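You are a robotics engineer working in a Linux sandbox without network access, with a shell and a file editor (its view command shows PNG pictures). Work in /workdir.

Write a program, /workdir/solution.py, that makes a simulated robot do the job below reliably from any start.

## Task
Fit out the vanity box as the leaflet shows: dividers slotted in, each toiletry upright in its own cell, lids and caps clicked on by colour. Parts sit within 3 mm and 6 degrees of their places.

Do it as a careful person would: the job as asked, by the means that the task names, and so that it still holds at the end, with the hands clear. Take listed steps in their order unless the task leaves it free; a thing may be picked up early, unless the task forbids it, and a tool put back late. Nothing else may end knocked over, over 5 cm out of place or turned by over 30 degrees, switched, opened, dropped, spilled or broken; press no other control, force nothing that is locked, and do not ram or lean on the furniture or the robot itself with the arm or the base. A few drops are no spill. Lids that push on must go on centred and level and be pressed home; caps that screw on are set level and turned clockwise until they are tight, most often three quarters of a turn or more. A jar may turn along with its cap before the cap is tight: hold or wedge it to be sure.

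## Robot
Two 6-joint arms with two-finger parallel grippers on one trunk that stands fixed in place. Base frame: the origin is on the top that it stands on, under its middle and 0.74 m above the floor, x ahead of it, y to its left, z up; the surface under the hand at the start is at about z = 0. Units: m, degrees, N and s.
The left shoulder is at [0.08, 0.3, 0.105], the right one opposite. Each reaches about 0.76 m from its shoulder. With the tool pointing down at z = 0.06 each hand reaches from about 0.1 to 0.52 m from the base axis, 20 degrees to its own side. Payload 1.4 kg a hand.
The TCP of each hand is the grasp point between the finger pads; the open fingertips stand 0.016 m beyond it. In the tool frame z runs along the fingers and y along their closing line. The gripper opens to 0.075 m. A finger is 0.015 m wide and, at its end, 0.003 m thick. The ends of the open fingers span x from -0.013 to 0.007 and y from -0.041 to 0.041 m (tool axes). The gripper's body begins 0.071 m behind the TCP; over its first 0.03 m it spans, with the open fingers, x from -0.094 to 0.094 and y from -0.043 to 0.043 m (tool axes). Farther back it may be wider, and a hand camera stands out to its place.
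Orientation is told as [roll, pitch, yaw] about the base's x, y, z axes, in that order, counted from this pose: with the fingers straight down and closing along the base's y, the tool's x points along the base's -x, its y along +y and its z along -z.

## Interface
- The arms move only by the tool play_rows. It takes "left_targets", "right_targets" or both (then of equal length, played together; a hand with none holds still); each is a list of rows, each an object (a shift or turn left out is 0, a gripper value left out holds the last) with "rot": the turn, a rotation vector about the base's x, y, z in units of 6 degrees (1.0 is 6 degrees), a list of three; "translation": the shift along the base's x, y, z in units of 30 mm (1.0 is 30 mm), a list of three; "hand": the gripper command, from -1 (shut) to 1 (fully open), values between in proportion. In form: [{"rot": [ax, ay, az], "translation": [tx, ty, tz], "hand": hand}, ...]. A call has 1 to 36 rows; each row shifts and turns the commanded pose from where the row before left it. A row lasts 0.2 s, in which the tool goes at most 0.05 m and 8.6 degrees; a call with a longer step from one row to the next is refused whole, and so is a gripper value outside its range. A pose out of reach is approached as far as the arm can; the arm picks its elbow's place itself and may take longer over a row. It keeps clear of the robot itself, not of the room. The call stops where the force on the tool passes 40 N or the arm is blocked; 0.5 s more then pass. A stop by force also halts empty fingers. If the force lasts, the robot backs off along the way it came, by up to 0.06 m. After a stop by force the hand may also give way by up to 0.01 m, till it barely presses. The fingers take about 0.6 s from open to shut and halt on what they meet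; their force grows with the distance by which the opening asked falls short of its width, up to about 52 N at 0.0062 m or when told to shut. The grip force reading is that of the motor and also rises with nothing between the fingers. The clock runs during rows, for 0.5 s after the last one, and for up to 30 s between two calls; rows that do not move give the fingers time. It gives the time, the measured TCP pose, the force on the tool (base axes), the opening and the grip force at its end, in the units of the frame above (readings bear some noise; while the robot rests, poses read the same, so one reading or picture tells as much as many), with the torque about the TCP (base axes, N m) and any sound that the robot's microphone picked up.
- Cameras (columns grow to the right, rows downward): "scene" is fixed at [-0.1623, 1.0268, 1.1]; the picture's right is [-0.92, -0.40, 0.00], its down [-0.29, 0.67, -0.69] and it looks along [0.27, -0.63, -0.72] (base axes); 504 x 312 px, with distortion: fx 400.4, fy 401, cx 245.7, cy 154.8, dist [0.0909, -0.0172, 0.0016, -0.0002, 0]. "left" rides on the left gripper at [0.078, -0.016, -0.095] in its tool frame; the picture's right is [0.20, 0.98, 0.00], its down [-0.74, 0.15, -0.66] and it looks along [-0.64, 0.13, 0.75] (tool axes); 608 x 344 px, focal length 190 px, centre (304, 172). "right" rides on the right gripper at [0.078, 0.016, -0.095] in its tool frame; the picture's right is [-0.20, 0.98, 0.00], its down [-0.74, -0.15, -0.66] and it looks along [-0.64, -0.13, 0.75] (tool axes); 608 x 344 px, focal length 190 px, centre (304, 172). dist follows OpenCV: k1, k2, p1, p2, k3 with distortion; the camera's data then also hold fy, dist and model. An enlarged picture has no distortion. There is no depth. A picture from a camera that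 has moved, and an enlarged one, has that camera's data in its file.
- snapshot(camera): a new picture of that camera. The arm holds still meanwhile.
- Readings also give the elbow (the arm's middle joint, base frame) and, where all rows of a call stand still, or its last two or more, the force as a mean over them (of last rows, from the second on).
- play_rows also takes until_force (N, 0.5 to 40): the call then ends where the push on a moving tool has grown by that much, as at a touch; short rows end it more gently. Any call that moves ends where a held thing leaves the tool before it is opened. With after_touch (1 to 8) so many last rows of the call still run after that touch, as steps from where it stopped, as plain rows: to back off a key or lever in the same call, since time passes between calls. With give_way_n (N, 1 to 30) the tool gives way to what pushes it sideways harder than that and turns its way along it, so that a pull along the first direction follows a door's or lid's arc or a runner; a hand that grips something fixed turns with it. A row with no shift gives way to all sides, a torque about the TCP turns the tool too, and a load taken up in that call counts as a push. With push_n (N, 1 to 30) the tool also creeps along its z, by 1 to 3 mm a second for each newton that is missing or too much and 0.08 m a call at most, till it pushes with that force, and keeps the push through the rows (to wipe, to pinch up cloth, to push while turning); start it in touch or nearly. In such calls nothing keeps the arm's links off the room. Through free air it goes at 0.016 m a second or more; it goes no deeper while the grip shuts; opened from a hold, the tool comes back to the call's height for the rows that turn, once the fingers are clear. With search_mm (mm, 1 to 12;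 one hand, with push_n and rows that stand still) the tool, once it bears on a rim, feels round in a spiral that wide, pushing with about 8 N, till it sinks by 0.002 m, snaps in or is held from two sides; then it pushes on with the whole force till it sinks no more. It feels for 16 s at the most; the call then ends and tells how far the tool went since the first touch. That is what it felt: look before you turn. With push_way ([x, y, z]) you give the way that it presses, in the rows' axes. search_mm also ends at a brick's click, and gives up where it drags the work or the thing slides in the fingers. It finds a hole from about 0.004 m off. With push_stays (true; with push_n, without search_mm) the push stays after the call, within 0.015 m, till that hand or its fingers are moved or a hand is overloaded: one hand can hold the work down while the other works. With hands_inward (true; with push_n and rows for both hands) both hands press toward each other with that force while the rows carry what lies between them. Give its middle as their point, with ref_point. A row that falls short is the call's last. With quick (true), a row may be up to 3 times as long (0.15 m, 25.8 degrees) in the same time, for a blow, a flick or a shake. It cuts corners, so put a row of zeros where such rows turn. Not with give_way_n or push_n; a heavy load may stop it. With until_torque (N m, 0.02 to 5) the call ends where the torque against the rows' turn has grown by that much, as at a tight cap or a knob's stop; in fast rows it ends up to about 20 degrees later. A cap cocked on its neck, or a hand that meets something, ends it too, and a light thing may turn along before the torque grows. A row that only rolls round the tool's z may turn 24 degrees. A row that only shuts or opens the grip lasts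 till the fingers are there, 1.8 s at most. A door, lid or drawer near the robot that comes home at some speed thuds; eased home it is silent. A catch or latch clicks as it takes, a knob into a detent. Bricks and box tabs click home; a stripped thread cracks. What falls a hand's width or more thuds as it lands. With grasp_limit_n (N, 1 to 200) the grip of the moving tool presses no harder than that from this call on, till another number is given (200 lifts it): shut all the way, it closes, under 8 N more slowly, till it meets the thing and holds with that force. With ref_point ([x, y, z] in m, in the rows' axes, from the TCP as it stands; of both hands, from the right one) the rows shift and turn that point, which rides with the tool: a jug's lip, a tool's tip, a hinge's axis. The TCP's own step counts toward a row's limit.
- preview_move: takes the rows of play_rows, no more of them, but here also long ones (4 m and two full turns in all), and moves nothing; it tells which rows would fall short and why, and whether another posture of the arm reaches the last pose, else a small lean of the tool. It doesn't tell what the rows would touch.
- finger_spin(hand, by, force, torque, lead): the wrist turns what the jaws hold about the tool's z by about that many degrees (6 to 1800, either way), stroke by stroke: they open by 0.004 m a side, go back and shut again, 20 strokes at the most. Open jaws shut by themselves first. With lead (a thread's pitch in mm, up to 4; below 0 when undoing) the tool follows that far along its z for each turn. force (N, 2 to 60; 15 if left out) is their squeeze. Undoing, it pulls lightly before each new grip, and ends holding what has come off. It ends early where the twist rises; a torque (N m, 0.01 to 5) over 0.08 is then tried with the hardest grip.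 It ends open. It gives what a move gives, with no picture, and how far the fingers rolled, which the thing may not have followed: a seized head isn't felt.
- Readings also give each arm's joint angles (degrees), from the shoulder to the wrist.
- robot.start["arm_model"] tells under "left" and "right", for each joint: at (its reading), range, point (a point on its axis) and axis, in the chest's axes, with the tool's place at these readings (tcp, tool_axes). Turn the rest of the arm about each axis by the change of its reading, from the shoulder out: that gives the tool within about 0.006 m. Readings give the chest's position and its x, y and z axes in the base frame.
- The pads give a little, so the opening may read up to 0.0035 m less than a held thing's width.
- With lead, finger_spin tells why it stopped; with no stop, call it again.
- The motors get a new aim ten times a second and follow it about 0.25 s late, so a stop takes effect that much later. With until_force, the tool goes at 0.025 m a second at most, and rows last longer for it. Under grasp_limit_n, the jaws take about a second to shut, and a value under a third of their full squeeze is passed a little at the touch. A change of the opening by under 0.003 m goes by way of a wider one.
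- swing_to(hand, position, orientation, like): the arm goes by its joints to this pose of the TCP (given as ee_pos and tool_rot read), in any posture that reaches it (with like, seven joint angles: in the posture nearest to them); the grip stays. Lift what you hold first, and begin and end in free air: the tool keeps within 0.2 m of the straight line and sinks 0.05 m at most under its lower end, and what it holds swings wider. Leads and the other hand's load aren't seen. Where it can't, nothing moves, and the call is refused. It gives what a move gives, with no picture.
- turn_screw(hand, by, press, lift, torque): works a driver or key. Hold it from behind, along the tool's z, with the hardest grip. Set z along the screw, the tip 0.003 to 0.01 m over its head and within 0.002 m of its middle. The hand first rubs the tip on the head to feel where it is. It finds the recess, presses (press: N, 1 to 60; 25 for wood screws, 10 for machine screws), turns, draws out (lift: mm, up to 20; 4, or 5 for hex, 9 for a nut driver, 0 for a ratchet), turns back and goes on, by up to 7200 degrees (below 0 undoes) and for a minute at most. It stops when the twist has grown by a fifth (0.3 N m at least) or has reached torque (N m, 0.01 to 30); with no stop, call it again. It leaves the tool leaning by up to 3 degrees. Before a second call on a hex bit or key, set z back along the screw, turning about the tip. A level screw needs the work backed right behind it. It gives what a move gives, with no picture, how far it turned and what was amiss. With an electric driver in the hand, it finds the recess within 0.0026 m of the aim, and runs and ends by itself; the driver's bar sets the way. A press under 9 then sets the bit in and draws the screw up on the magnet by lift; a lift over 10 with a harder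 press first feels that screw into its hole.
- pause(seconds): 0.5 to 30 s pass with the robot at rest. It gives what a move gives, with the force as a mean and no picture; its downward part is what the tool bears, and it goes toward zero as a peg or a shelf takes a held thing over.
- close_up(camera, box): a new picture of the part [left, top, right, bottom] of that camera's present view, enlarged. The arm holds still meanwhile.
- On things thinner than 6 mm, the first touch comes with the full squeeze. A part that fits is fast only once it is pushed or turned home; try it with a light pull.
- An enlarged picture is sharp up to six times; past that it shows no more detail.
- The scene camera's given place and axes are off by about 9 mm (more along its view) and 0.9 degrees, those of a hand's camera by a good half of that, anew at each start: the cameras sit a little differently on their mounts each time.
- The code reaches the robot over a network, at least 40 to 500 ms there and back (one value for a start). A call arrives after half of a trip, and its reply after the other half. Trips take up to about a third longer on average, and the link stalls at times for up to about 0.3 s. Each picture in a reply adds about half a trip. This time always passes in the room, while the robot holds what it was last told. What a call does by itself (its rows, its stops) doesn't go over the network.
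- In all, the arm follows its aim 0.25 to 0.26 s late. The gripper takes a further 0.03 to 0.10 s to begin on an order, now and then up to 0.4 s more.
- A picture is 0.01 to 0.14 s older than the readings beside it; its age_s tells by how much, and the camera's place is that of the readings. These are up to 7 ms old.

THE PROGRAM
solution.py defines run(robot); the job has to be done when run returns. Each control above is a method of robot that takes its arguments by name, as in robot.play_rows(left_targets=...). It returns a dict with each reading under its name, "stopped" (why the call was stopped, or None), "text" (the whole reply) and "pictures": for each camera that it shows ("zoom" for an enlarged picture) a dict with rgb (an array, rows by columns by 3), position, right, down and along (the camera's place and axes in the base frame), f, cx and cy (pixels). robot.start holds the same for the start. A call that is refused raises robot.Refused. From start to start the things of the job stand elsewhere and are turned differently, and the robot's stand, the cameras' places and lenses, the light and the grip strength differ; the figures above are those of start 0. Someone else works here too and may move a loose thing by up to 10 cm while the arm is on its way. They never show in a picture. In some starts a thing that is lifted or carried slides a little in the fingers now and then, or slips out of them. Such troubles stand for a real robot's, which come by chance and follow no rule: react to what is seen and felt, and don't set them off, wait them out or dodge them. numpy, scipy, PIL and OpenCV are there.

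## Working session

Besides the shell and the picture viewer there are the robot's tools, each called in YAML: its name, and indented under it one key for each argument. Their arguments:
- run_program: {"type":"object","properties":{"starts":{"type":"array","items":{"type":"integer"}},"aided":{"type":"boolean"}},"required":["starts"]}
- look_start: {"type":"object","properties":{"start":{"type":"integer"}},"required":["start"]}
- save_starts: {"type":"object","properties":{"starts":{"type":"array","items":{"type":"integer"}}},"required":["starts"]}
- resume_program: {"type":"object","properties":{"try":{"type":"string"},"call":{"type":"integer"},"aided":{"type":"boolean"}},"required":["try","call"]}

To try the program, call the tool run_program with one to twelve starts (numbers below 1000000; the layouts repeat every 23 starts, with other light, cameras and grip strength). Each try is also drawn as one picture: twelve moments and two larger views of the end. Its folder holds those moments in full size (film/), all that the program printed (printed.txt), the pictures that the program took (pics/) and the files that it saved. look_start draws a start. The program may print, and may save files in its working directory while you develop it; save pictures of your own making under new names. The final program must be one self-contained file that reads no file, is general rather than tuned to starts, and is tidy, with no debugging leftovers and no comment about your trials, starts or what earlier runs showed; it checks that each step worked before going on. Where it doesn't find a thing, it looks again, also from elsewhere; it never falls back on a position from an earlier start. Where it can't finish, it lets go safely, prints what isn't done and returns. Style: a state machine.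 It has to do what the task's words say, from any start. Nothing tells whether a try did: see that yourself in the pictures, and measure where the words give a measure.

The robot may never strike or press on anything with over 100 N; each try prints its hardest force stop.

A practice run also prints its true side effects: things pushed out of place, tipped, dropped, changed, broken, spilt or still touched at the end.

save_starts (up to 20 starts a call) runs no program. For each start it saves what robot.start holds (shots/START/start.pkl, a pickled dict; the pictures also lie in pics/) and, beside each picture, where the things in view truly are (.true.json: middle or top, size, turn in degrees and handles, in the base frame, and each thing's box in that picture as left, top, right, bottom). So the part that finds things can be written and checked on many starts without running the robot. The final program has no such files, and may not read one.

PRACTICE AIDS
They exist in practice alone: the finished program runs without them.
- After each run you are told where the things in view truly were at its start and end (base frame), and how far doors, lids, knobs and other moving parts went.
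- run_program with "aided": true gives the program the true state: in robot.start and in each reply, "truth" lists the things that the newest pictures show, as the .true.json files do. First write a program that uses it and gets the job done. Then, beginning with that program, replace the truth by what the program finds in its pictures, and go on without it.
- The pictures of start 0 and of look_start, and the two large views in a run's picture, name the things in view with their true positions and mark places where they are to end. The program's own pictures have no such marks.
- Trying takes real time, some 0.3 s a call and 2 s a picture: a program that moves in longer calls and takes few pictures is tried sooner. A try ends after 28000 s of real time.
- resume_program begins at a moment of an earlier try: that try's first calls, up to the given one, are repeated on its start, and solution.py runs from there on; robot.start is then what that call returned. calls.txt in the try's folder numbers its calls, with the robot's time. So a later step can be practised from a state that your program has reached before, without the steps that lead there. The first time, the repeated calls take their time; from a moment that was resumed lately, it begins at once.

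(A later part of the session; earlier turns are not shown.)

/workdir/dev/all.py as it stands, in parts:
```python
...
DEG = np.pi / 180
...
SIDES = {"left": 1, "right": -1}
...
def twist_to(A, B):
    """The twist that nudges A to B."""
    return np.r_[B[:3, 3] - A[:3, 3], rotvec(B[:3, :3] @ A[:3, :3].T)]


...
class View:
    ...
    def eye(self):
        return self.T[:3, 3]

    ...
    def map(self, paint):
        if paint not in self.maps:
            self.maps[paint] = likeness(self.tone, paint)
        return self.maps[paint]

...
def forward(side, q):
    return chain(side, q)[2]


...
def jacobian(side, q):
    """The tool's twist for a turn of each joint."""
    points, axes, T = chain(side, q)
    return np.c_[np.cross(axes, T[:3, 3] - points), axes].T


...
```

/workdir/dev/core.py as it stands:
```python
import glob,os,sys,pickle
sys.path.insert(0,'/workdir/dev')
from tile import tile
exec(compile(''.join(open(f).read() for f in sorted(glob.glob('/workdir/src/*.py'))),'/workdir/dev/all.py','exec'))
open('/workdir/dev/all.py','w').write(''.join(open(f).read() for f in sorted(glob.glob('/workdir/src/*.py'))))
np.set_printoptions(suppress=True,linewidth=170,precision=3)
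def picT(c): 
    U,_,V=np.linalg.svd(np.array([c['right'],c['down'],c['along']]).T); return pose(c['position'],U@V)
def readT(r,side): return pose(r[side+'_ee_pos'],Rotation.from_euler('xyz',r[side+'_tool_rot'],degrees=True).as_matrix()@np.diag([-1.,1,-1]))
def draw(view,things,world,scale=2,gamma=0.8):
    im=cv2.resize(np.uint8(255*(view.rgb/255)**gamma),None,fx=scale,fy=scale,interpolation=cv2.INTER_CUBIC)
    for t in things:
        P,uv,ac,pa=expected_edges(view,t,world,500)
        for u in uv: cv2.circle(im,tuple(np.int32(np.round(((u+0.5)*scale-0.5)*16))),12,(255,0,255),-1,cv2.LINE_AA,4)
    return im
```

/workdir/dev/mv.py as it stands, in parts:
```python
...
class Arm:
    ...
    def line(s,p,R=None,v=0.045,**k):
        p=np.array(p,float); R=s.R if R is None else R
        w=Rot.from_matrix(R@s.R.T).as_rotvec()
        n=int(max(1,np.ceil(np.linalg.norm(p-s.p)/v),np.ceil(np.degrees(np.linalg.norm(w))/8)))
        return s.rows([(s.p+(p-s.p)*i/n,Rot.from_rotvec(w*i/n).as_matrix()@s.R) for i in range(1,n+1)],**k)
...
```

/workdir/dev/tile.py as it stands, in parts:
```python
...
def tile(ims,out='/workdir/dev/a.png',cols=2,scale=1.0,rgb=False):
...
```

```bash
cd /workdir; cat dev/tile.py dev/tab.py dev/mv.py dev/x5.py dev/c8.py; python3 dev/tab.py | head -30
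```

```text
import cv2,numpy as np,sys
def tile(ims,out='/workdir/dev/a.png',cols=2,scale=1.0,rgb=False):
    ims=[cv2.imread(x) if isinstance(x,str) else (x[:,:,::-1] if rgb else x) for x in ims]
    h,w=ims[0].shape[:2];h,w=int(h*scale),int(w*scale)
    a=[]
    for x in ims:
        k=min(w/x.shape[1],h/x.shape[0]);y=cv2.resize(np.ascontiguousarray(x),None,fx=k,fy=k,interpolation=cv2.INTER_CUBIC if k>1 else cv2.INTER_AREA)[:h,:w]
        z=np.zeros((h,w,3),np.uint8);z[:y.shape[0],:y.shape[1]]=y;a.append(z)
    cols=min(cols,len(a))
    while len(a)%cols:a.append(a[0]*0)
    cv2.imwrite(out,np.vstack([np.hstack(a[i:i+cols]) for i in range(0,len(a),cols)]))
if __name__=='__main__':
    tile(sys.argv[3:],cols=int(sys.argv[1]),scale=float(sys.argv[2]))
import json,sys
from collections import defaultdict
D=defaultdict(list)
for s in range(23):
    T={}
    for c in ['scene','left','right']:
        for t in json.load(open(f'shots/{s}/pics/000_{c}.true.json'))['things']:
            T[(t['name'],tuple(t['centre']))]=t
    for t in T.values(): D[t['name']].append((s,t))
for n,l in D.items():
    if 'divider' in n:
        l=[(s,t) for s,t in l if n=='long divider'][::2]
    print(n, l[0][1]['size'] if l else '')
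    print('  '+'; '.join(f"{s}:({t['centre'][0]:.2f},{t['centre'][1]:.2f},{t['centre'][2]*1000:.0f}) y{t['yaw']:.0f}"+(f" T{t['tilt']}" if t['tilt'] else '') for s,t in l))
import pickle,time
class Arm:
    def __init__(s,robot,side):
        s.robot,s.side=robot,side; s.r=robot.start
        s.q=q6(s.r,side); p,R=fk(side,s.q); s.swing(p+[0,0,0.01],R@ry(-0.05)) 
    def swing(s,p,R):
        s.r=s.robot.swing_to(hand=s.side,position=list(map(float,p)),orientation=list(map(float,R2rpy(R))))
        s.p,s.R=np.array(p,float),R; s.q=ik(s.side,s.p,R)
    def rows(s,poses,hand=None,**k):
        rows=[]
        for p,R in poses:
            row={'translation':((p-s.p)/0.03).tolist(),'rot':(Rot.from_matrix(R@s.R.T).as_rotvec(degrees=True)/6).tolist()}
            if hand is not None: row['hand']=hand
            rows.append(row); s.p,s.R=p,R
        for i in range(0,len(rows),36):
            s.r=s.robot.play_rows(**{s.side+'_targets':rows[i:i+36]},**k)
            if s.r['stopped'] or 'reach' in s.r['text']: print('STOP',s.r['stopped'],[l for l in s.r['text'].split('\n') if 'reach' in l])
        s.q=ik(s.side,s.p,s.R)
        return s.r
    def line(s,p,R=None,v=0.045,**k):
        p=np.array(p,float); R=s.R if R is None else R
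        w=Rot.from_matrix(R@s.R.T).as_rotvec()
        n=int(max(1,np.ceil(np.linalg.norm(p-s.p)/v),np.ceil(np.degrees(np.linalg.norm(w))/8)))
        return s.rows([(s.p+(p-s.p)*i/n,Rot.from_rotvec(w*i/n).as_matrix()@s.R) for i in range(1,n+1)],**k)
    def joint(s,p,R,**k):
        q=ik(s.side,np.array(p,float),R); assert ok(q),q
        n=1
        while True:
            P=[fk(s.side,s.q+(q-s.q)*i/n) for i in range(n+1)]
            if all(np.linalg.norm(a[0]-b[0])<0.047 and Rot.from_matrix(a[1]@b[1].T).magnitude()<0.145 for a,b in zip(P,P[1:])): break
            n+=1
        return s.rows(P[1:],**k)
def run(robot):
    rng=np.random.default_rng(int(robot.start['pictures']['scene']['position'][0]*1e4)%1000)
    A={s:Arm(robot,s) for s in ['left','right']}
    log=[]
    def play(Q,tag):
        kw={}
        for side,a in A.items():
            rows=[]
            for q in Q[side]:
                p,R=fk(side,q);rows.append({'translation':((p-a.p)/0.03).tolist(),'rot':(Rot.from_matrix(R@a.R.T).as_rotvec(degrees=True)/6).tolist()});a.p,a.R,a.q=p,R,np.array(q)
            kw[side+'_targets']=rows
        r=robot.play_rows(**kw)
        if r['stopped']: print(r['stopped'])
        log.append((tag,{s:np.array(Q[s]) for s in Q},{k:v for k,v in r.items() if k not in('text','pictures','truth')}))
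    for side,a in A.items():
        sg=1 if side=='left' else -1
        a.joint(a.p+[0,0,0.04],a.R@ry(-0.25))
    for P,yaw,tilt in [([0.28,0.3,0.17],0,20),([0.40,0.45,0.17],60,25),([0.35,0.72,0.17],40,38)]:
        for side,a in A.items():
            sg=1 if side=='left' else -1
            a.joint(np.array(P)*[1,sg,1],pose(yaw*sg,tilt))
        q0={s:a.q.copy() for s,a in A.items()}
        play({s:[q0[s]] for s in A},'init')
        for i in range(24):
            play({s:[np.clip(a.q+rng.normal(size=6)*rng.choice([0.2,0.5,1.0]),q0[s]-2,q0[s]+2)] for s,a in A.items()},'step')
        for k in range(2):
          for name,amps,hold in [('d1',np.linspace(1.6,0.2,8),1),('d2',np.linspace(1.2,0.2,6),2),('d3',np.linspace(2.5,0.3,12),1)]:
            t={s:q0[s]+rng.normal(size=6)*0.6 for s in A}
            sg=np.array([1,1,-1,1,1,1])
            play({s:[t[s]+sg*am*(-1)**j for j,am in enumerate(amps) for _ in range(hold)]+[t[s]] for s in A},name)
    pickle.dump(log,open('log.pkl','wb'))
from core import *
def qread(r,side):
    q=np.delete(r[side+'_joint angles'],2)*DEG;T=readT(r,side);J=jacobian(side,q);w=np.r_[[1/0.06e-3]*3,[1/(0.04*DEG)]*3]
    A=np.vstack([J*w[:,None],np.eye(6)/(0.035*DEG)]);return q+np.linalg.lstsq(A,np.r_[w*twist_to(forward(side,q),T),np.zeros(6)],rcond=None)[0]
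import matplotlib;matplotlib.use('agg');import matplotlib.pyplot as plt
fig,ax=plt.subplots(4,6,figsize=(18,10));k=0
for s in (3,9):
    L=pickle.load(open(f'../runs/010_start{s}/log.pkl','rb'))
    for side in SIDES:
        Q=np.array([qread(r,side) for _,_,r in L])/DEG;C=np.array([c[side][-1] for _,c,_ in L]);tag=np.array([t for t,_,_ in L]);post=np.cumsum(tag=='init')
        for n in('d1','d2','d3'): print(s,side,n,(Q-C)[tag==n].mean(0).round(2),(Q-C)[tag==n].std(0).round(2))
        st=np.flatnonzero(tag=='step')
        for j in range(6):
            ax[k,j].scatter((C[st]-Q[st-1])[:,j],(Q[st]-Q[st-1])[:,j],c=post[st],s=8,cmap='brg');ax[k,j].grid();ax[k,j].set_xlim(-2.5,2.5);ax[k,j].set_ylim(-1.5,1.5)
        k+=1
plt.tight_layout();plt.savefig('a.png',dpi=85)
vanity box [0.208, 0.19, 0.046]
  0:(0.29,0.15,23) y-177; 1:(0.29,-0.01,23) y-93; 2:(0.31,0.12,23) y-93; 3:(0.32,0.01,23) y96; 4:(0.40,0.12,23) y-88; 5:(0.30,-0.00,23) y107; 6:(0.38,-0.08,23) y4; 7:(0.36,0.07,23) y161; 8:(0.38,0.01,23) y-87; 9:(0.29,0.04,23) y-92; 10:(0.32,0.18,23) y27; 11:(0.37,0.06,23) y178; 12:(0.36,0.12,23) y-162; 13:(0.34,-0.04,23) y-88; 14:(0.35,-0.16,23) y175; 15:(0.31,-0.20,23) y-166; 16:(0.32,0.21,23) y-95; 17:(0.33,0.13,23) y109; 18:(0.37,0.12,23) y-175; 19:(0.28,0.04,23) y-105; 20:(0.29,0.17,23) y-90; 21:(0.37,-0.18,23) y-4; 22:(0.31,-0.19,23) y-59
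long divider [0.191, 0.005, 0.034]
  0:(0.16,0.48,25) y-90; 1:(0.16,0.28,25) y-90; 2:(0.20,0.42,25) y-85; 3:(0.16,0.28,25) y-90; 4:(0.21,0.43,25) y-90; 5:(0.16,0.28,25) y-90; 6:(0.19,0.23,25) y-88; 7:(0.19,0.38,25) y-90; 8:(0.21,0.35,25) y-89; 9:(0.19,0.35,25) y-97; 10:(0.21,0.48,25) y-86; 11:(0.20,0.35,25) y-93; 12:(0.20,0.44,25) y-87; 13:(0.21,0.23,25) y-90; 14:(0.20,0.15,25) y-91; 15:(0.16,0.09,25) y-86; 16:(0.16,0.48,25) y-90; 17:(0.21,0.43,25) y-90; 18:(0.20,0.42,25) y-93; 19:(0.21,0.34,25) y-90; 20:(0.21,0.43,25) y-90; 21:(0.21,0.14,25) y-92; 22:(0.15,0.11,25) y-92
short divider 
  
rose water bottle [0.043, 0.043, 0.084]
  0:(0.24,0.61,50) y179; 1:(0.12,0.49,42) y111; 2:(0.40,0.64,21) y-178 T90; 3:(0.43,0.51,42) y-82; 4:(0.31,0.25,43) y179 T46; 5:(0.41,0.48,42) y162; 6:(0.40,0.30,50) y-45; 7:(0.33,0.25,50) y-166; 8:(0.12,0.41,21) y-88 T90; 9:(0.50,0.52,21) y170 T90; 10:(0.40,0.52,50) y-105; 11:(0.39,0.47,50) y-74; 12:(0.38,0.57,50) y103; 13:(0.63,0.28,42) y177; 14:(0.64,0.18,42) y-97; 15:(0.43,0.17,50) y47; 16:(0.35,0.39,50) y-92; 18:(0.50,0.61,42) y62; 19:(0.38,0.55,21) y-3 T90; 20:(0.59,0.50,42) y-163; 21:(0.41,0.26,50) y-109; 22:(0.56,0.08,42) y86
hair oil bottle [0.043, 0.043, 0.094]
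  0:(0.30,0.32,47) y95; 1:(0.36,0.38,55) y111; 2:(0.45,0.31,55) y97; 3:(0.41,0.17,55) y-44; 4:(0.43,0.49,55) y-108; 5:(0.54,0.40,21) y91 T90; 6:(0.36,0.04,47) y58 T44; 7:(0.43,0.48,55) y-128; 8:(0.35,0.15,38) y-10 T65; 9:(0.38,0.33,55) y173; 10:(0.33,0.70,21) y3 T90; 11:(0.40,0.30,55) y-104; 12:(0.47,0.51,55) y-62; 13:(0.47,0.43,47) y-21; 14:(0.33,-0.02,47) y89; 15:(0.04,0.10,21) y-93 T90; 16:(0.07,0.49,47) y-119; 17:(0.36,0.65,21) y-180 T90; 18:(0.33,0.24,48) y105 T41; 19:(0.47,0.15,47) y-40; 20:(0.14,0.53,47) y-15; 21:(0.67,0.28,47) y24; 22:(0.36,0.01,55) y-52
talc tin [0.045, 0.045, 0.102]
  0:(0.59,0.50,51) y-33; 1:(0.10,0.10,51) y-125; 2:(0.48,0.19,51) y107; 3:(0.51,0.41,51) y159; 4:(0.59,0.40,51) y12; 5:(0.29,0.42,59) y-15; 6:(0.21,-0.08,51) y0; 7:(0.45,0.37,59) y44; 8:(0.14,0.06,51) y-89; 9:(0.37,0.21,59) y120; 10:(0.42,0.38,59) y-127; 11:(0.32,0.18,51) y-21 T45; 12:(0.25,0.25,22) y-12 T90; 13:(0.56,0.24,51) y14; 14:(0.16,-0.10,51) y-105; 15:(0.27,-0.03,59) y-147; 16:(0.59,0.47,51) y-84; 17:(0.56,0.61,51) y138; 18:(0.31,0.61,22) y178 T90; 19:(0.13,0.21,51) y177; 20:(0.48,0.10,51) y171; 21:(0.41,0.15,59) y139; 22:(0.39,0.18,59) y9
cotton bud tub [0.046, 0.046, 0.079]
  0:(0.30,-0.30,22) y176 T89; 1:(0.44,-0.11,40) y9; 2:(0.38,-0.14,48) y-106; 3:(0.39,-0.40,48) y-164; 4:(0.31,-0.10,48) y-172; 5:(0.53,-0.31,22) y93 T89; 6:(0.37,-0.49,48) y-29; 7:(0.57,-0.27,22) y-85 T89; 8:(0.46,-0.21,48) y-54; 9:(0.46,0.08,40) y88; 10:(0.24,0.01,22) y-159 T89; 11:(0.43,-0.11,40) y-30; 12:(0.17,0.05,40) y163; 13:(0.28,-0.19,41) y-168 T51; 14:(0.46,-0.34,48) y32; 15:(0.51,-0.49,22) y-97 T89; 16:(0.10,0.04,40) y92; 17:(0.42,-0.05,48) y-75; 18:(0.62,-0.22,40) y115; 19:(0.40,-0.24,48) y-43; 20:(0.10,0.11,40) y94; 21:(0.56,-0.45,40) y-62; 22:(0.43,-0.47,48) y-29
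sandal soap carton [0.05, 0.043, 0.066]
  0:(0.49,-0.20,33) y-85; 1:(0.48,-0.30,37) y-101 T14; 2:(0.36,-0.39,33) y-108; 3:(0.25,-0.16,38) y171 T16; 4:(0.50,-0.16,41) y134; 5:(0.38,-0.27,41) y-170; 6:(0.38,-0.28,41) y90; 7:(0.37,-0.17,41) y58; 8:(0.45,-0.45,33) y-160; 9:(0.42,-0.14,41) y-165; 10:(0.36,-0.18,41) y-161; 11:(0.52,-0.27,38) y145 T10; 12:(0.49,-0.18,41) y171; 13:(0.43,-0.36,41) y-179; 14:(0.49,-0.58,41) y24; 15:(0.26,-0.73,33) y-96; 16:(0.43,-0.34,33) y179; 17:(0.35,-0.14,41) y118; 18:(0.29,-0.20,41) y30; 19:(0.38,-0.46,33) y179; 20:(0.45,-0.27,41) y148; 21:(0.23,-0.38,41) y-49; 22:(0.48,-0.59,37) y-6 T10
henna carton [0.05, 0.043, 0.076]
  0:(0.48,-0.07,38) y84; 1:(0.38,-0.23,46) y70; 2:(0.25,-0.17,46) y-91; 3:(0.25,-0.35,46) y128; 4:(0.47,-0.08,46) y-68; 5:(0.51,-0.38,22) y120 T90; 6:(0.56,-0.57,38) y-85; 7:(0.21,-0.44,38) y-42; 8:(0.30,-0.32,46) y-87; 9:(0.58,-0.29,22) y-94 T90; 10:(0.64,-0.14,38) y131; 11:(0.36,-0.45,38) y65; 12:(0.53,-0.30,42) y-51 T8; 13:(0.61,-0.31,38) y40; 14:(0.56,-0.39,38) y-60; 15:(0.33,-0.58,46) y-84; 16:(0.37,0.04,42) y-95 T12; 17:(0.47,-0.16,46) y179; 18:(0.33,-0.38,38) y-16; 19:(0.50,-0.30,46) y-105; 20:(0.30,-0.07,46) y-20; 21:(0.37,-0.54,46) y113; 22:(0.51,-0.66,38) y179
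cold cream pot [0.047, 0.047, 0.055]
  0:(0.37,-0.28,28) y2; 1:(0.08,-0.07,28) y92; 2:(0.09,0.09,28) y92; 3:(0.14,-0.01,28) y69; 4:(0.12,0.08,28) y68; 5:(0.27,-0.20,36) y143; 6:(0.37,-0.40,36) y31; 7:(0.39,-0.38,28) y88; 8:(0.52,-0.29,32) y-88 T13; 9:(0.45,-0.35,36) y-14; 10:(0.30,-0.37,28) y69; 11:(0.36,-0.31,36) y-5; 12:(0.31,-0.06,36) y-25; 13:(0.27,-0.58,28) y161; 14:(0.41,-0.62,32) y87 T13; 15:(0.04,-0.48,28) y-126; 16:(0.14,-0.21,36) y-126; 17:(0.35,-0.33,28) y-33; 18:(0.41,-0.04,36) y-110; 19:(0.39,-0.15,36) y110; 20:(0.49,-0.19,36) y-48; 21:(0.41,-0.64,28) y164; 22:(0.41,-0.75,28) y92
balm pot [0.043, 0.043, 0.055]
  0:(0.04,-0.17,28) y104; 1:(0.06,-0.47,28) y111; 2:(0.47,-0.26,36) y27; 3:(0.04,-0.45,28) y104; 4:(0.36,-0.33,28) y57; 5:(0.39,-0.13,21) y4 T90; 6:(0.22,-0.34,36) y70; 7:(0.38,-0.28,36) y-14; 8:(0.09,-0.02,28) y175; 9:(0.48,-0.43,28) y-75; 10:(0.37,-0.28,36) y-28; 11:(0.11,0.03,28) y-132; 12:(0.54,-0.39,28) y51; 13:(0.11,0.00,28) y-26; 14:(0.15,-0.27,28) y105; 15:(0.47,-0.60,31) y172 T13; 16:(0.08,-0.07,28) y136; 17:(0.34,-0.06,36) y96; 18:(0.56,-0.39,28) y114; 19:(0.26,-0.17,36) y120; 20:(0.25,-0.34,28) y-79; 21:(0.47,-0.34,36) y22; 22:(0.29,-0.42,36) y114
face clay pot [0.045, 0.045, 0.055]
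  0:(0.35,-0.15,36) y-175; 1:(0.56,-0.36,28) y74; 2:(0.45,-0.38,28) y29; 3:(0.47,-0.32,32) y84 T15; 4:(0.37,-0.18,36) y-172; 5:(0.32,-0.47,31) y79 T12; 6:(0.10,-0.51,28) y-93; 7:(0.30,-0.38,28) y31; 8:(0.39,-0.15,36) y169; 9:(0.33,-0.43,28) y-40; 10:(0.09,-0.10,28) y-68; 12:(0.42,-0.26,36) y-70; 13:(0.65,-0.42,28) y-99; 14:(0.23,-0.54,36) y-129; 15:(0.34,-0.40,36) y-163; 16:(0.51,-0.22,28) y60; 17:(0.58,-0.22,28) y60; 18:(0.16,-0.24,31) y-155 T12; 19:(0.20,-0.32,36) y93; 20:(0.34,-0.17,36) y43; 21:(0.52,-0.63,28) y-88; 22:(0.07,-0.56,28) y154
rose water cap [0.024, 0.024, 0.019]
  0:(0.26,-0.27,12) y180 T90; 1:(0.27,-0.41,18) y-54; 2:(0.32,-0.23,18) y-19; 3:(0.28,-0.46,14) y-143 T25; 4:(0.30,-0.31,13) y-15 T24; 5:(0.26,-0.46,14) y-106 T27; 6:(0.26,-0.47,18) y-149; 7:(0.28,-0.28,18) y127; 8:(0.30,-0.42,10) y-64; 9:(0.29,-0.34,18) y-166; 10:(0.28,-0.24,18) y-107; 11:(0.28,-0.33,18) y160; 12:(0.33,-0.36,10) y76 T180; 13:(0.29,-0.46,18) y-39; 14:(0.37,-0.69,10) y166; 15:(0.27,-0.60,18) y-168; 16:(0.26,-0.24,18) y-59; 17:(0.16,-0.33,10) y133; 19:(0.32,-0.35,18) y-41; 20:(0.27,-0.26,18) y54; 21:(0.23,-0.59,18) y-29; 22:(0.27,-0.58,18) y-51
hair oil cap [0.027, 0.027, 0.019]
  0:(0.26,-0.09,18) y39; 1:(0.22,-0.25,18) y-36; 2:(0.28,-0.10,18) y-4; 3:(0.25,-0.26,18) y-109; 4:(0.30,-0.19,18) y39; 5:(0.26,-0.31,18) y-176; 6:(0.32,-0.33,18) y130; 7:(0.26,-0.23,18) y-96; 8:(0.32,-0.26,18) y-69; 10:(0.30,-0.17,18) y-90; 11:(0.28,-0.26,18) y152; 12:(0.28,-0.15,18) y-27; 13:(0.31,-0.34,18) y129; 14:(0.34,-0.48,18) y95; 15:(0.31,-0.46,18) y-47; 16:(0.25,-0.07,18) y-114; 17:(0.29,-0.13,18) y153; 18:(0.28,-0.10,18) y-159; 19:(0.31,-0.24,18) y-173; 20:(0.26,-0.18,18) y109; 21:(0.28,-0.49,18) y96; 22:(0.27,-0.49,18) y87
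cold cream lid [0.047, 0.047, 0.013]
  9:(0.25,-0.19,15) y-31; 11:(0.10,-0.15,7) y-14; 17:(0.20,-0.08,15) y35
```

View /workdir/start0/pics/000_scene.png

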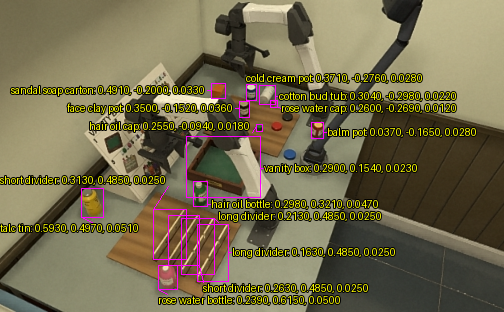

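```bash
cd /workdir/dev; cat > plot.py <<'E'
import cv2,numpy as np
def scatter(x,y,c=None,xl=None,yl=None,size=(250,200),title='',step=1):
    im=np.full((size[1],size[0],3),255,np.uint8);xl=xl or (min(x),max(x));yl=yl or (min(y),max(y))
    f=lambda a,b:(int((a-xl[0])/(xl[1]-xl[0])*size[0]),int((yl[1]-b)/(yl[1]-yl[0])*size[1]))
    for g in np.arange(np.ceil(xl[0]/step)*step,xl[1],step): cv2.line(im,f(g,yl[0]),f(g,yl[1]),(120,)*3 if abs(g)<1e-9 else (220,)*3)
    for g in np.arange(np.ceil(yl[0]/step)*step,yl[1],step): cv2.line(im,f(xl[0],g),f(xl[1],g),(120,)*3 if abs(g)<1e-9 else (220,)*3)
    C=[(255,0,0),(0,0,255),(0,160,0),(200,0,200),(0,160,200),(0,0,0)]
    for i in range(len(x)): cv2.circle(im,f(x[i],y[i]),2,C[0 if c is None else int(c[i])%6],-1)
    cv2.putText(im,title,(3,12),0,0.4,(0,0,0));cv2.rectangle(im,(0,0),(size[0]-1,size[1]-1),(0,0,0));return im
E
cat > c8.py <<'E'
from core import *
from plot import scatter
def qread(r,side):
    q=np.delete(r[side+'_joint angles'],2)*DEG;T=readT(r,side);J=jacobian(side,q);w=np.r_[[1/0.06e-3]*3,[1/(0.04*DEG)]*3]
    A=np.vstack([J*w[:,None],np.eye(6)/(0.035*DEG)]);return q+np.linalg.lstsq(A,np.r_[w*twist_to(forward(side,q),T),np.zeros(6)],rcond=None)[0]
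ims=[]
for s in (3,9):
    L=pickle.load(open(f'../runs/010_start{s}/log.pkl','rb'))
    for side in SIDES:
        Q=np.array([qread(r,side) for _,_,r in L])/DEG;C=np.array([c[side][-1] for _,c,_ in L]);tag=np.array([t for t,_,_ in L]);post=np.cumsum(tag=='init')
        ok=(post<3)|(side=='left')
        for n in('d1','d2','d3'): print(s,side,n,(Q-C)[(tag==n)&ok].mean(0).round(2),(Q-C)[(tag==n)&ok].std(0).round(2))
        st=np.flatnonzero((tag=='step')&ok)
        for j in range(6):
            ims.append(scatter((C[st]-Q[st-1])[:,j],(Q[st]-Q[st-1])[:,j],post[st],(-2.5,2.5),(-1.8,1.8),title=f'{s} {side} q{j+1}'))
tile(ims,cols=6)
E
python3 c8.py
```

```text
3 left d1 [ 0.12 -0.31  0.76 -0.15  0.34  0.14] [0.08 0.74 0.89 0.14 0.36 0.22]
3 left d2 [ 0.11 -0.29  0.71 -0.11  0.32  0.18] [0.2  0.63 0.96 0.16 0.44 0.25]
3 left d3 [ 0.1  -0.34  0.69 -0.06  0.3   0.15] [0.14 0.69 0.91 0.19 0.27 0.15]
3 right d1 [-0.03  0.14  0.14  0.08  0.06  0.02] [0.12 0.13 0.13 0.08 0.12 0.14]
3 right d2 [-0.12  0.06  0.1   0.12 -0.04 -0.02] [0.14 0.05 0.08 0.09 0.24 0.15]
3 right d3 [-0.02  0.09  0.18 -0.01  0.1   0.1 ] [0.07 0.09 0.07 0.06 0.04 0.07]
9 left d1 [-0.05 -0.25  1.09 -0.36  0.12  0.09] [0.08 0.65 1.01 0.23 0.24 0.05]
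9 left d2 [-0.07 -0.35  0.93 -0.35  0.1   0.13] [0.15 0.71 0.98 0.32 0.14 0.1 ]
9 left d3 [-0.06 -0.43  1.1  -0.28  0.06  0.01] [0.14 0.77 0.98 0.21 0.23 0.13]
9 right d1 [-0.08  0.15  0.07  0.02 -0.13 -0.01] [0.1  0.19 0.2  0.17 0.13 0.08]
9 right d2 [-0.11  0.21  0.23 -0.09 -0.12 -0.03] [0.11 0.09 0.22 0.2  0.04 0.18]
9 right d3 [-0.14  0.13  0.12 -0.01 -0.17 -0.09] [0.08 0.13 0.12 0.07 0.07 0.03]
```

View /workdir/dev/a.png

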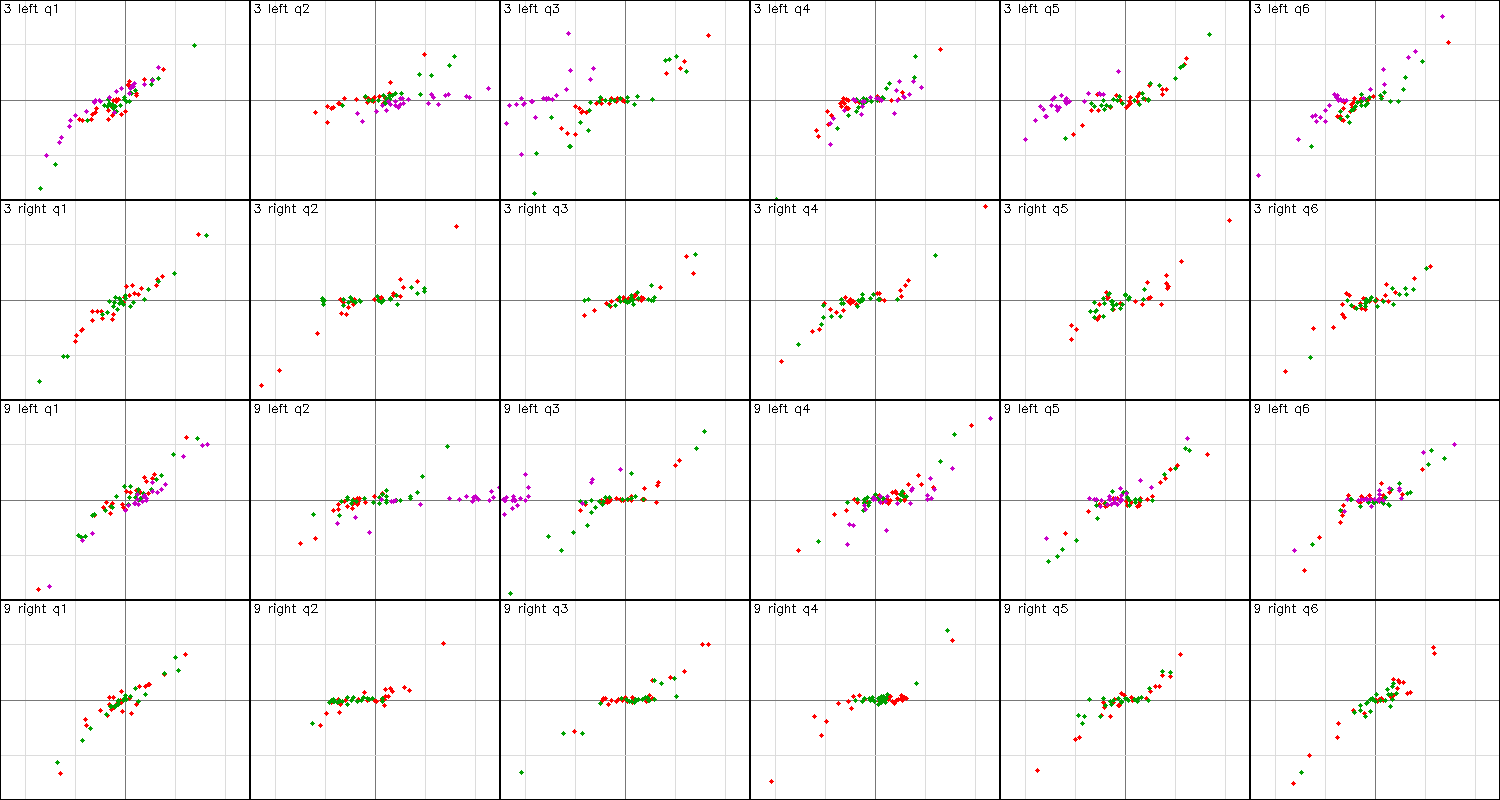

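```bash
cd /workdir/dev; cat > c9.py <<'E'
from core import *
ims=[]
for s in map(int,sys.argv[1:]):
    st=pickle.load(open(f'../shots/{s}/start.pkl','rb'));c=st['pictures']['scene'];T=picT(c)
    xs=np.linspace(1.0,-0.3,260);ys=np.linspace(1.0,-1.1,420)
    X,Y=np.meshgrid(xs,ys,indexing='ij');P=np.stack([X,Y,0*X],-1).reshape(-1,3)
    L=(P-T[:3,3])@T[:3,:3]
    K=np.array([[c['f'],0,c['cx']],[0,c.get('fy',c['f']),c['cy']],[0,0,1]])
    uv=cv2.projectPoints(L,np.zeros(3),np.zeros(3),K,np.array(c.get('dist',[0]*5),float))[0].reshape(260,420,2).astype(np.float32)
    uv[(np.hypot(L[:,0],L[:,1])>1.1*L[:,2]).reshape(260,420)]=-10
    im=cv2.remap(c['rgb'],uv,None,cv2.INTER_LINEAR);im=np.uint8(255*(im/255)**0.75)
    for x in np.arange(0,1.01,0.2):
        for y in np.arange(-1,1.01,0.2): cv2.circle(im,(int((1-y)*200),int((1-x)*200)),1 if (abs(x)>0.01 and abs(y)>0.01) else 2,(255,0,255),-1)
    cv2.putText(im,f"{s} {np.round(c['position'],2)}",(3,255),0,0.4,(255,255,0));ims.append(im)
tile(ims,cols=4,rgb=True)
E
python3 c9.py 0 1 3 4 6 9 10 13 14 15 16 17 18 20 21 22
```

```text
(no output)
```

View /workdir/dev/a.png

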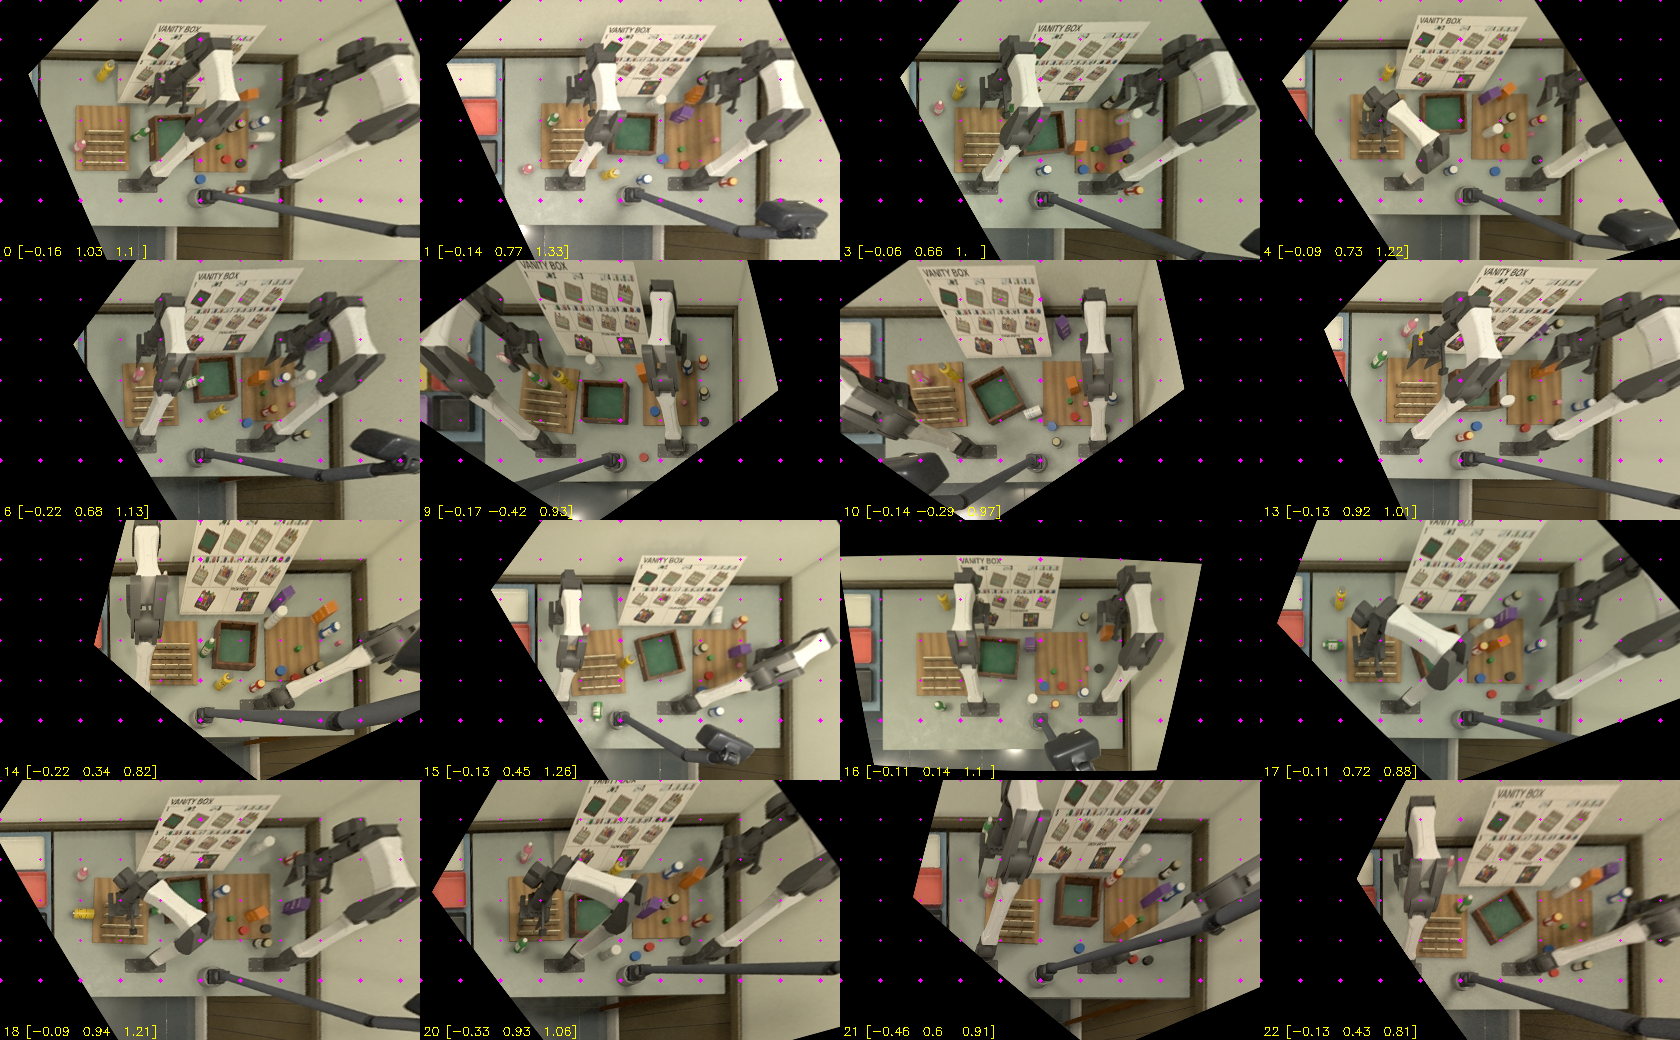

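```bash
cd /workdir/dev; cat c6.py; cat > c10.py <<'E'
from core import *
def qread(r,side):
    q=np.delete(r[side+'_joint angles'],2)*DEG;T=readT(r,side);J=jacobian(side,q);w=np.r_[[1/0.06e-3]*3,[1/(0.04*DEG)]*3]
    A=np.vstack([J*w[:,None],np.eye(6)/(0.035*DEG)]);return q+np.linalg.lstsq(A,np.r_[w*twist_to(forward(side,q),T),np.zeros(6)],rcond=None)[0]
for s in (3,9):
    L=pickle.load(open(f'../runs/010_start{s}/log.pkl','rb'))
    for side in SIDES:
        Q=np.array([qread(r,side) for _,_,r in L])/DEG;C=np.array([c[side][-1] for _,c,_ in L]);tag=np.array([t for t,_,_ in L]);post=np.cumsum(tag=='init')
        if s==3: print(C[tag=='init'].round(1), (Q-C)[tag=='init'].round(2))
        st=np.flatnonzero((tag=='step')&(post<3));out=[]
        for j in range(6):
            e0=(C-Q)[st-1,j];e1=(C-Q)[st,j];dq=(Q[st]-Q[st-1])[:,j];p=post[st]-1
            def res(x):
                g=np.linspace(-3,3,1201)[None];b=x[2+p][:,None]
                e=e0[:,None]+(b+np.sign(g)*x[0]-e0[:,None])*(1-np.exp(-np.abs(g)/x[1]))
                return np.array([np.interp(a+d,(ee+g[0]),g[0]) for a,d,ee in zip(e1,dq,e)])-dq
            f=least_squares(res,[0.6,0.15,0,0],bounds=([0,0.01,-1,-1],[2,1,1,1]));out.append(np.r_[f.x,f.fun.std()])
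        print(s,side);print(np.array(out).T.round(2))
E
python3 c10.py; python3 -c "
import json
for s in (0,16):
  for c in ('left','right','scene'):
    d=json.load(open(f'/workdir/shots/{s}/pics/000_{c}.true.json'));print(d.keys(),[t['name'] for t in d['things']])
print(d['things'][0])"
```

```text
from core import *
O=pickle.load(open('boxfits.pkl','rb'))
for s in O:
  for side in SIDES:
    E=[e for e in O[s] if e['side']==side]
    Q=np.array([inverse(side,readT(e['r'],side)) for e in E]); Qr=np.array([np.delete(e['r'][side+'_joint angles'],2) for e in E])*DEG
    QC=np.array([e['qc'] for e in E])*DEG
    dirn=np.sign(np.diff(np.vstack([QC[:1]*0,QC]),axis=0))
    G=weight_torques(side,Q)
    good=np.array([e['share']>0.55 for e in E]);good[0]=False
    M0=inv(readT(E[0]['r'],side))@E[0]['T0']
    W=[np.linalg.cholesky(np.linalg.inv(e['cov'])).T for e in E]
    def res(x,mode,raw=False):
        dq=x[:6]*DEG+(x[15:21]*DEG*G if 'g' in mode else 0)+(x[21:27]*DEG*dirn if 'b' in mode else 0)+(x[27:33]*(Q-Q.mean(0))*DEG if 's' in mode else 0)
        Ts=forward(side,Q+dq);M=nudged(M0,np.r_[x[6:9]*MM,x[9:12]*DEG])
        B=nudged(E[0]['box'],np.r_[x[12:14]*MM,0,0,0,x[14]*DEG])@inv(E[0]['box'])
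        base=nudged(pose(shoulder_axis(side)),np.r_[x[33:36]*MM,x[36:38]*DEG,0])@inv(pose(shoulder_axis(side))) if 'B' in mode else np.eye(4)
        d=[twist_to(inv(B)@base@T@M,e['T']) for T,e in zip(Ts,E)]
        if raw: return np.array(d)[good]
        return np.r_[np.concatenate([w@a for w,a,g in zip(W,d,good) if g]),x[:6]/3,x[6:9]/5,x[9:12]/0.6,x[12:14]/0.3,x[14]/0.3,x[15:21]/2,x[21:27]/1,x[27:33]/3,x[33:36]/5,x[36:38]/1]
    print(s,side,good.sum())
    for mode in ('','g','gb','gbs','gbB'):
        f=least_squares(res,np.zeros(38),args=(mode,),loss='soft_l1');d=res(f.x,mode,True)
        print('  ',mode.ljust(4),round(f.cost),'mm',(d[:,:3].std(0)/MM).round(1),'deg',(d[:,3:].std(0)/DEG).round(2),*(['off',f.x[:6].round(1),'g',f.x[15:21].round(2),'b',f.x[21:27].round(2)] if mode=='gb' else ['mount',f.x[6:12].round(1)] if mode=='g' else [f.x[33:].round(1)] if 'B' in mode else [f.x[27:33].round(1)] if 's' in mode else []))
[[ -0.  -19.1 110.1  69.1  90.   -0. ]
 [-20.9  11.9  81.6  66.7 105.5  36.4]
 [-57.7  30.9  60.1  52.3  79.2 -14.1]] [[ 0.12  0.63 -0.22  0.24 -0.41  0.3 ]
 [ 0.19 -0.99  1.35 -0.02 -0.75 -0.39]
 [ 0.31 -1.29  1.56 -0.08  0.9   0.6 ]]
3 left
[[ 0.31  0.51  0.49  0.42  0.53  0.39]
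 [ 0.23  0.03  0.01  0.14  0.12  0.11]
 [-0.15 -0.31 -0.11 -0.11  0.06 -0.03]
 [ 0.04  0.17 -0.05  0.02  0.01 -0.03]
 [ 0.11  0.09  0.18  0.11  0.07  0.09]]
[[  0.  -19.1 110.1  69.1  90.    0. ]
 [-20.9  11.9  81.6  66.7 105.5  36.4]
 [-57.7  30.9  60.1  52.3  79.2 -14.1]] [[ 0.32  0.86 -0.59  0.61 -0.42  0.5 ]
 [ 0.32 -0.75  0.75 -0.18 -0.4  -0.49]
 [13.66 -9.17  4.92 22.15 -2.7  10.98]]
3 right
[[ 0.32  0.73  0.66  0.59  0.49  0.45]
 [ 0.14  0.09  0.08  0.1   0.1   0.06]
 [ 0.01 -0.08  0.02 -0.14  0.08 -0.02]
 [ 0.13 -0.15 -0.12 -0.14  0.03  0.06]
 [ 0.1   0.13  0.08  0.08  0.11  0.1 ]]
9 left
[[ 0.24  0.79  0.55  0.54  0.43  0.45]
 [ 0.17  0.05  0.05  0.04  0.05  0.09]
 [-0.01  0.18 -0.13  0.03  0.    0.03]
 [ 0.01 -0.18 -0.1   0.03  0.02 -0.01]
 [ 0.1   0.07  0.13  0.1   0.1   0.1 ]]
9 right
[[ 0.28  0.56  0.6   0.59  0.41  0.27]
 [ 0.17  0.02  0.06  0.02  0.09  0.15]
 [ 0.04 -0.17  0.02 -0.05  0.03  0.07]
 [ 0.09 -0.29  0.09 -0.22 -0.1   0.06]
 [ 0.1   0.07  0.11  0.07  0.09  0.11]]
dict_keys(['time_s', 'things']) ['vanity box', 'long divider', 'short divider', 'long divider', 'short divider', 'rose water bottle', 'hair oil bottle', 'talc tin', 'cotton bud tub', 'sandal soap carton', 'henna carton', 'cold cream pot', 'balm pot', 'face clay pot', 'rose water cap', 'hair oil cap']
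dict_keys(['time_s', 'things']) ['vanity box', 'long divider', 'short divider', 'long divider', 'short divider', 'rose water bottle', 'hair oil bottle', 'talc tin', 'cotton bud tub', 'sandal soap carton', 'henna carton', 'cold cream pot', 'balm pot', 'face clay pot', 'rose water cap', 'hair oil cap']
dict_keys(['time_s', 'things']) ['vanity box', 'long divider', 'short divider', 'long divider', 'short divider', 'rose water bottle', 'hair oil bottle', 'talc tin', 'cotton bud tub', 'sandal soap carton', 'henna carton', 'cold cream pot', 'balm pot', 'face clay pot', 'rose water cap', 'hair oil cap']
dict_keys(['time_s', 'things']) ['vanity box', 'long divider', 'short divider', 'long divider', 'short divider', 'rose water bottle', 'hair oil bottle', 'talc tin', 'cotton bud tub', 'sandal soap carton', 'henna carton', 'cold cream pot', 'balm pot', 'face clay pot', 'rose water cap', 'hair oil cap']
dict_keys(['time_s', 'things']) ['vanity box', 'long divider', 'short divider', 'long divider', 'short divider', 'rose water bottle', 'hair oil bottle', 'talc tin', 'cotton bud tub', 'sandal soap carton', 'henna carton', 'cold cream pot', 'balm pot', 'face clay pot', 'rose water cap', 'hair oil cap']
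dict_keys(['time_s', 'things']) ['vanity box', 'long divider', 'short divider', 'long divider', 'short divider', 'rose water bottle', 'hair oil bottle', 'talc tin', 'cotton bud tub', 'sandal soap carton', 'henna carton', 'cold cream pot', 'balm pot', 'face clay pot', 'rose water cap', 'hair oil cap']
{'name': 'vanity box', 'centre': [0.315, 0.206, 0.023], 'size': [0.208, 0.19, 0.046], 'yaw': -95.0, 'tilt': 0, 'foot_top_z': [0.0, 0.046], 'box': [191, 99, 254, 160]}
```

```bash
cd /workdir/dev; cat > c11.py <<'E'
from core import *
for s in (3,9):
    L=pickle.load(open(f'../runs/010_start{s}/log.pkl','rb'));tag=np.array([t for t,_,_ in L]);post=np.cumsum(tag=='init')
    for i in np.flatnonzero(post==3)[::2]:
        t,c,r=L[i];T=forward('left',c['left'][-1]*DEG);print(s,t,(T[:3,3]*1e3).round(1),(twist_to(T,readT(r,'left'))*np.r_[[1e3]*3,[1/DEG]*3]).round(1),r['left_ft_force'],r['stopped'],r['t'])
E
python3 c11.py; grep -n "reach\|short" ../runs/010_start9/printed.txt | head -5; sed -n 70,75p ../runs/010_start9/calls.txt | cut -c1-300
```

```text
3 init [349.8 719.8 170.4] [-2.5 -5.   1.2 -0.   0.5  0.7] [1.0, -0.3, -0.4] None 90.5
3 step [357.  719.2 174.7] [-5.8 -4.5 -0.6 -0.6  0.8  1.3] [1.8, 3.7, 2.2] None 92.1
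3 step [347.7 720.6 180.4] [-1.5 -4.1 -6.5 -0.7  1.1  1. ] [5.1, 9.9, 3.9] None 93.8
3 step [342.7 731.2 174.2] [-0.5 -8.1  0.  -0.7  0.3  0.5] [0.0, -1.3, 0.4] None 95.4
3 step [354.8 726.  178.5] [-7.5 -4.7 -3.2 -0.6  1.3  1. ] [-5.0, -4.2, -4.1] None 97.0
3 step [353.2 725.8 194.8] [-3.  -2.8 -7.4 -0.7  1.4  0.9] [3.2, 6.0, 2.6] None 98.6
3 step [358.  725.7 205.1] [-5.3 -1.5 -6.4 -0.8  1.3  1.5] [6.2, 10.6, 4.8] None 100.2
3 step [361.2 723.5 202.6] [-5.4 -2.6 -5.5 -0.4  1.4  1.1] [0.1, 1.0, -0.2] None 101.8
3 step [358.  719.1 188.7] [-3.3 -0.7  2.1  0.8  0.5  0.7] [1.3, 1.9, 1.3] None 103.3
3 step [352.1 714.4 191.8] [-2.1 -2.8 -6.3 -0.5  0.8  1. ] [-3.0, -3.5, -4.4] None 105.0
3 step [344.5 719.4 193.8] [-0.7 -5.1 -7.5 -0.7  1.1  0.7] [-2.1, -5.6, -5.0] None 106.7
3 step [344.8 719.4 197.4] [-1.1 -4.8 -7.9 -0.9  1.1  0.8] [0.0, -0.9, -2.5] None 108.3
3 step [346.3 717.8 182.9] [-8.1 -3.4 -1.2  0.2  1.   1.1] [-3.8, -3.7, -4.3] None 109.9
3 d2 [346.7 722.5 169.5] [-2.  -5.8 -3.4 -0.4  0.8  0.5] [2.7, 5.1, 1.9] None 115.5
3 d1 [353.1 716.9 167. ] [-2.8 -5.  -0.8 -0.1  0.6  0.6] [0.1, -0.3, -0.9] None 121.1
3 d3 [350.7 713.5 160.8] [-2.2 -6.3  1.3 -0.1  0.5  0.3] [1.1, 3.7, 1.7] None 127.5
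9 init [349.8 719.8 170.4] [-5.2 -3.5 -0.1 -0.1  0.3  0.5] [0.0, 0.7, 0.0] None 107.8
9 step [358.2 719.4 167. ] [-8.6 -4.1  3.1 -0.2  0.2  0.2] [-3.4, -4.3, -2.5] None 109.9
9 step [360.2 729.  181. ] [-6.1 -5.4  2.3  0.   0.3 -0. ] [-1.4, -0.5, 0.1] None 112.0
9 step [342.7 736.4 179.4] [-4.2 -1.8 -3.1  0.1  0.8  0.3] [0.6, 0.1, -2.7] None 114.0
9 step [353.3 727.1 178.9] [-5.6  0.9 -4.1 -0.5  0.5  0.5] [4.4, 7.2, 3.2] None 116.2
9 step [349.6 724.4 182. ] [-3.7  0.4 -6.7 -0.6  0.7  0.8] [2.8, 5.4, 1.3] None 118.3
9 step [350.  728.8 190.3] [ -5.4  -4.1 -10.9  -1.6   1.    0.3] [0.9, 2.1, -1.0] None 120.4
9 step [344.2 736.9 181.7] [-3.7 -7.8  0.2 -0.5  0.3 -0.1] [-1.6, -4.5, -1.8] None 122.5
9 step [346.8 727.7 173.1] [-6.3 -2.9  4.7  0.4 -0.   0.6] [-4.4, -6.4, -3.0] None 124.5
9 step [346.6 726.4 163.5] [-6.6 -2.6  6.7  0.8 -0.2  0.7] [-2.2, -4.8, -1.6] None 126.6
9 step [343.9 726.4 166.1] [-4.6 -3.   4.2  0.4 -0.3  0.7] [-2.2, -3.4, -0.6] None 128.7
9 step [346.4 724.1 164.8] [-6.4 -1.7  4.8  0.5 -0.6  1.2] [-1.5, -1.7, -0.4] None 130.8
9 step [357.  717.4 158.3] [-8.  -1.2  7.4  1.1  0.3  0.8] [1.0, 2.6, 2.4] None 132.9
9 d2 [346.7 725.4 176.3] [-5.3 -2.8 -1.3 -0.3  0.3  0.7] [0.9, 3.1, 2.0] None 139.0
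9 d1 [348.  724.3 180.3] [-5.4 -3.1 -4.3 -0.4  0.7  0.7] [-1.6, -3.8, -1.7] None 145.0
9 d3 [342.7 722.1 158.2] [-5.8 -5.4 -1.4 -0.4  0.5  0.5] [-0.8, -2.1, -1.3] None 151.9
70 102.6 s play_rows
71 104.8 s play_rows
72 106.8 s play_rows
73 107.8 s play_rows
74 108.8 s play_rows
75 109.9 s play_rows
```

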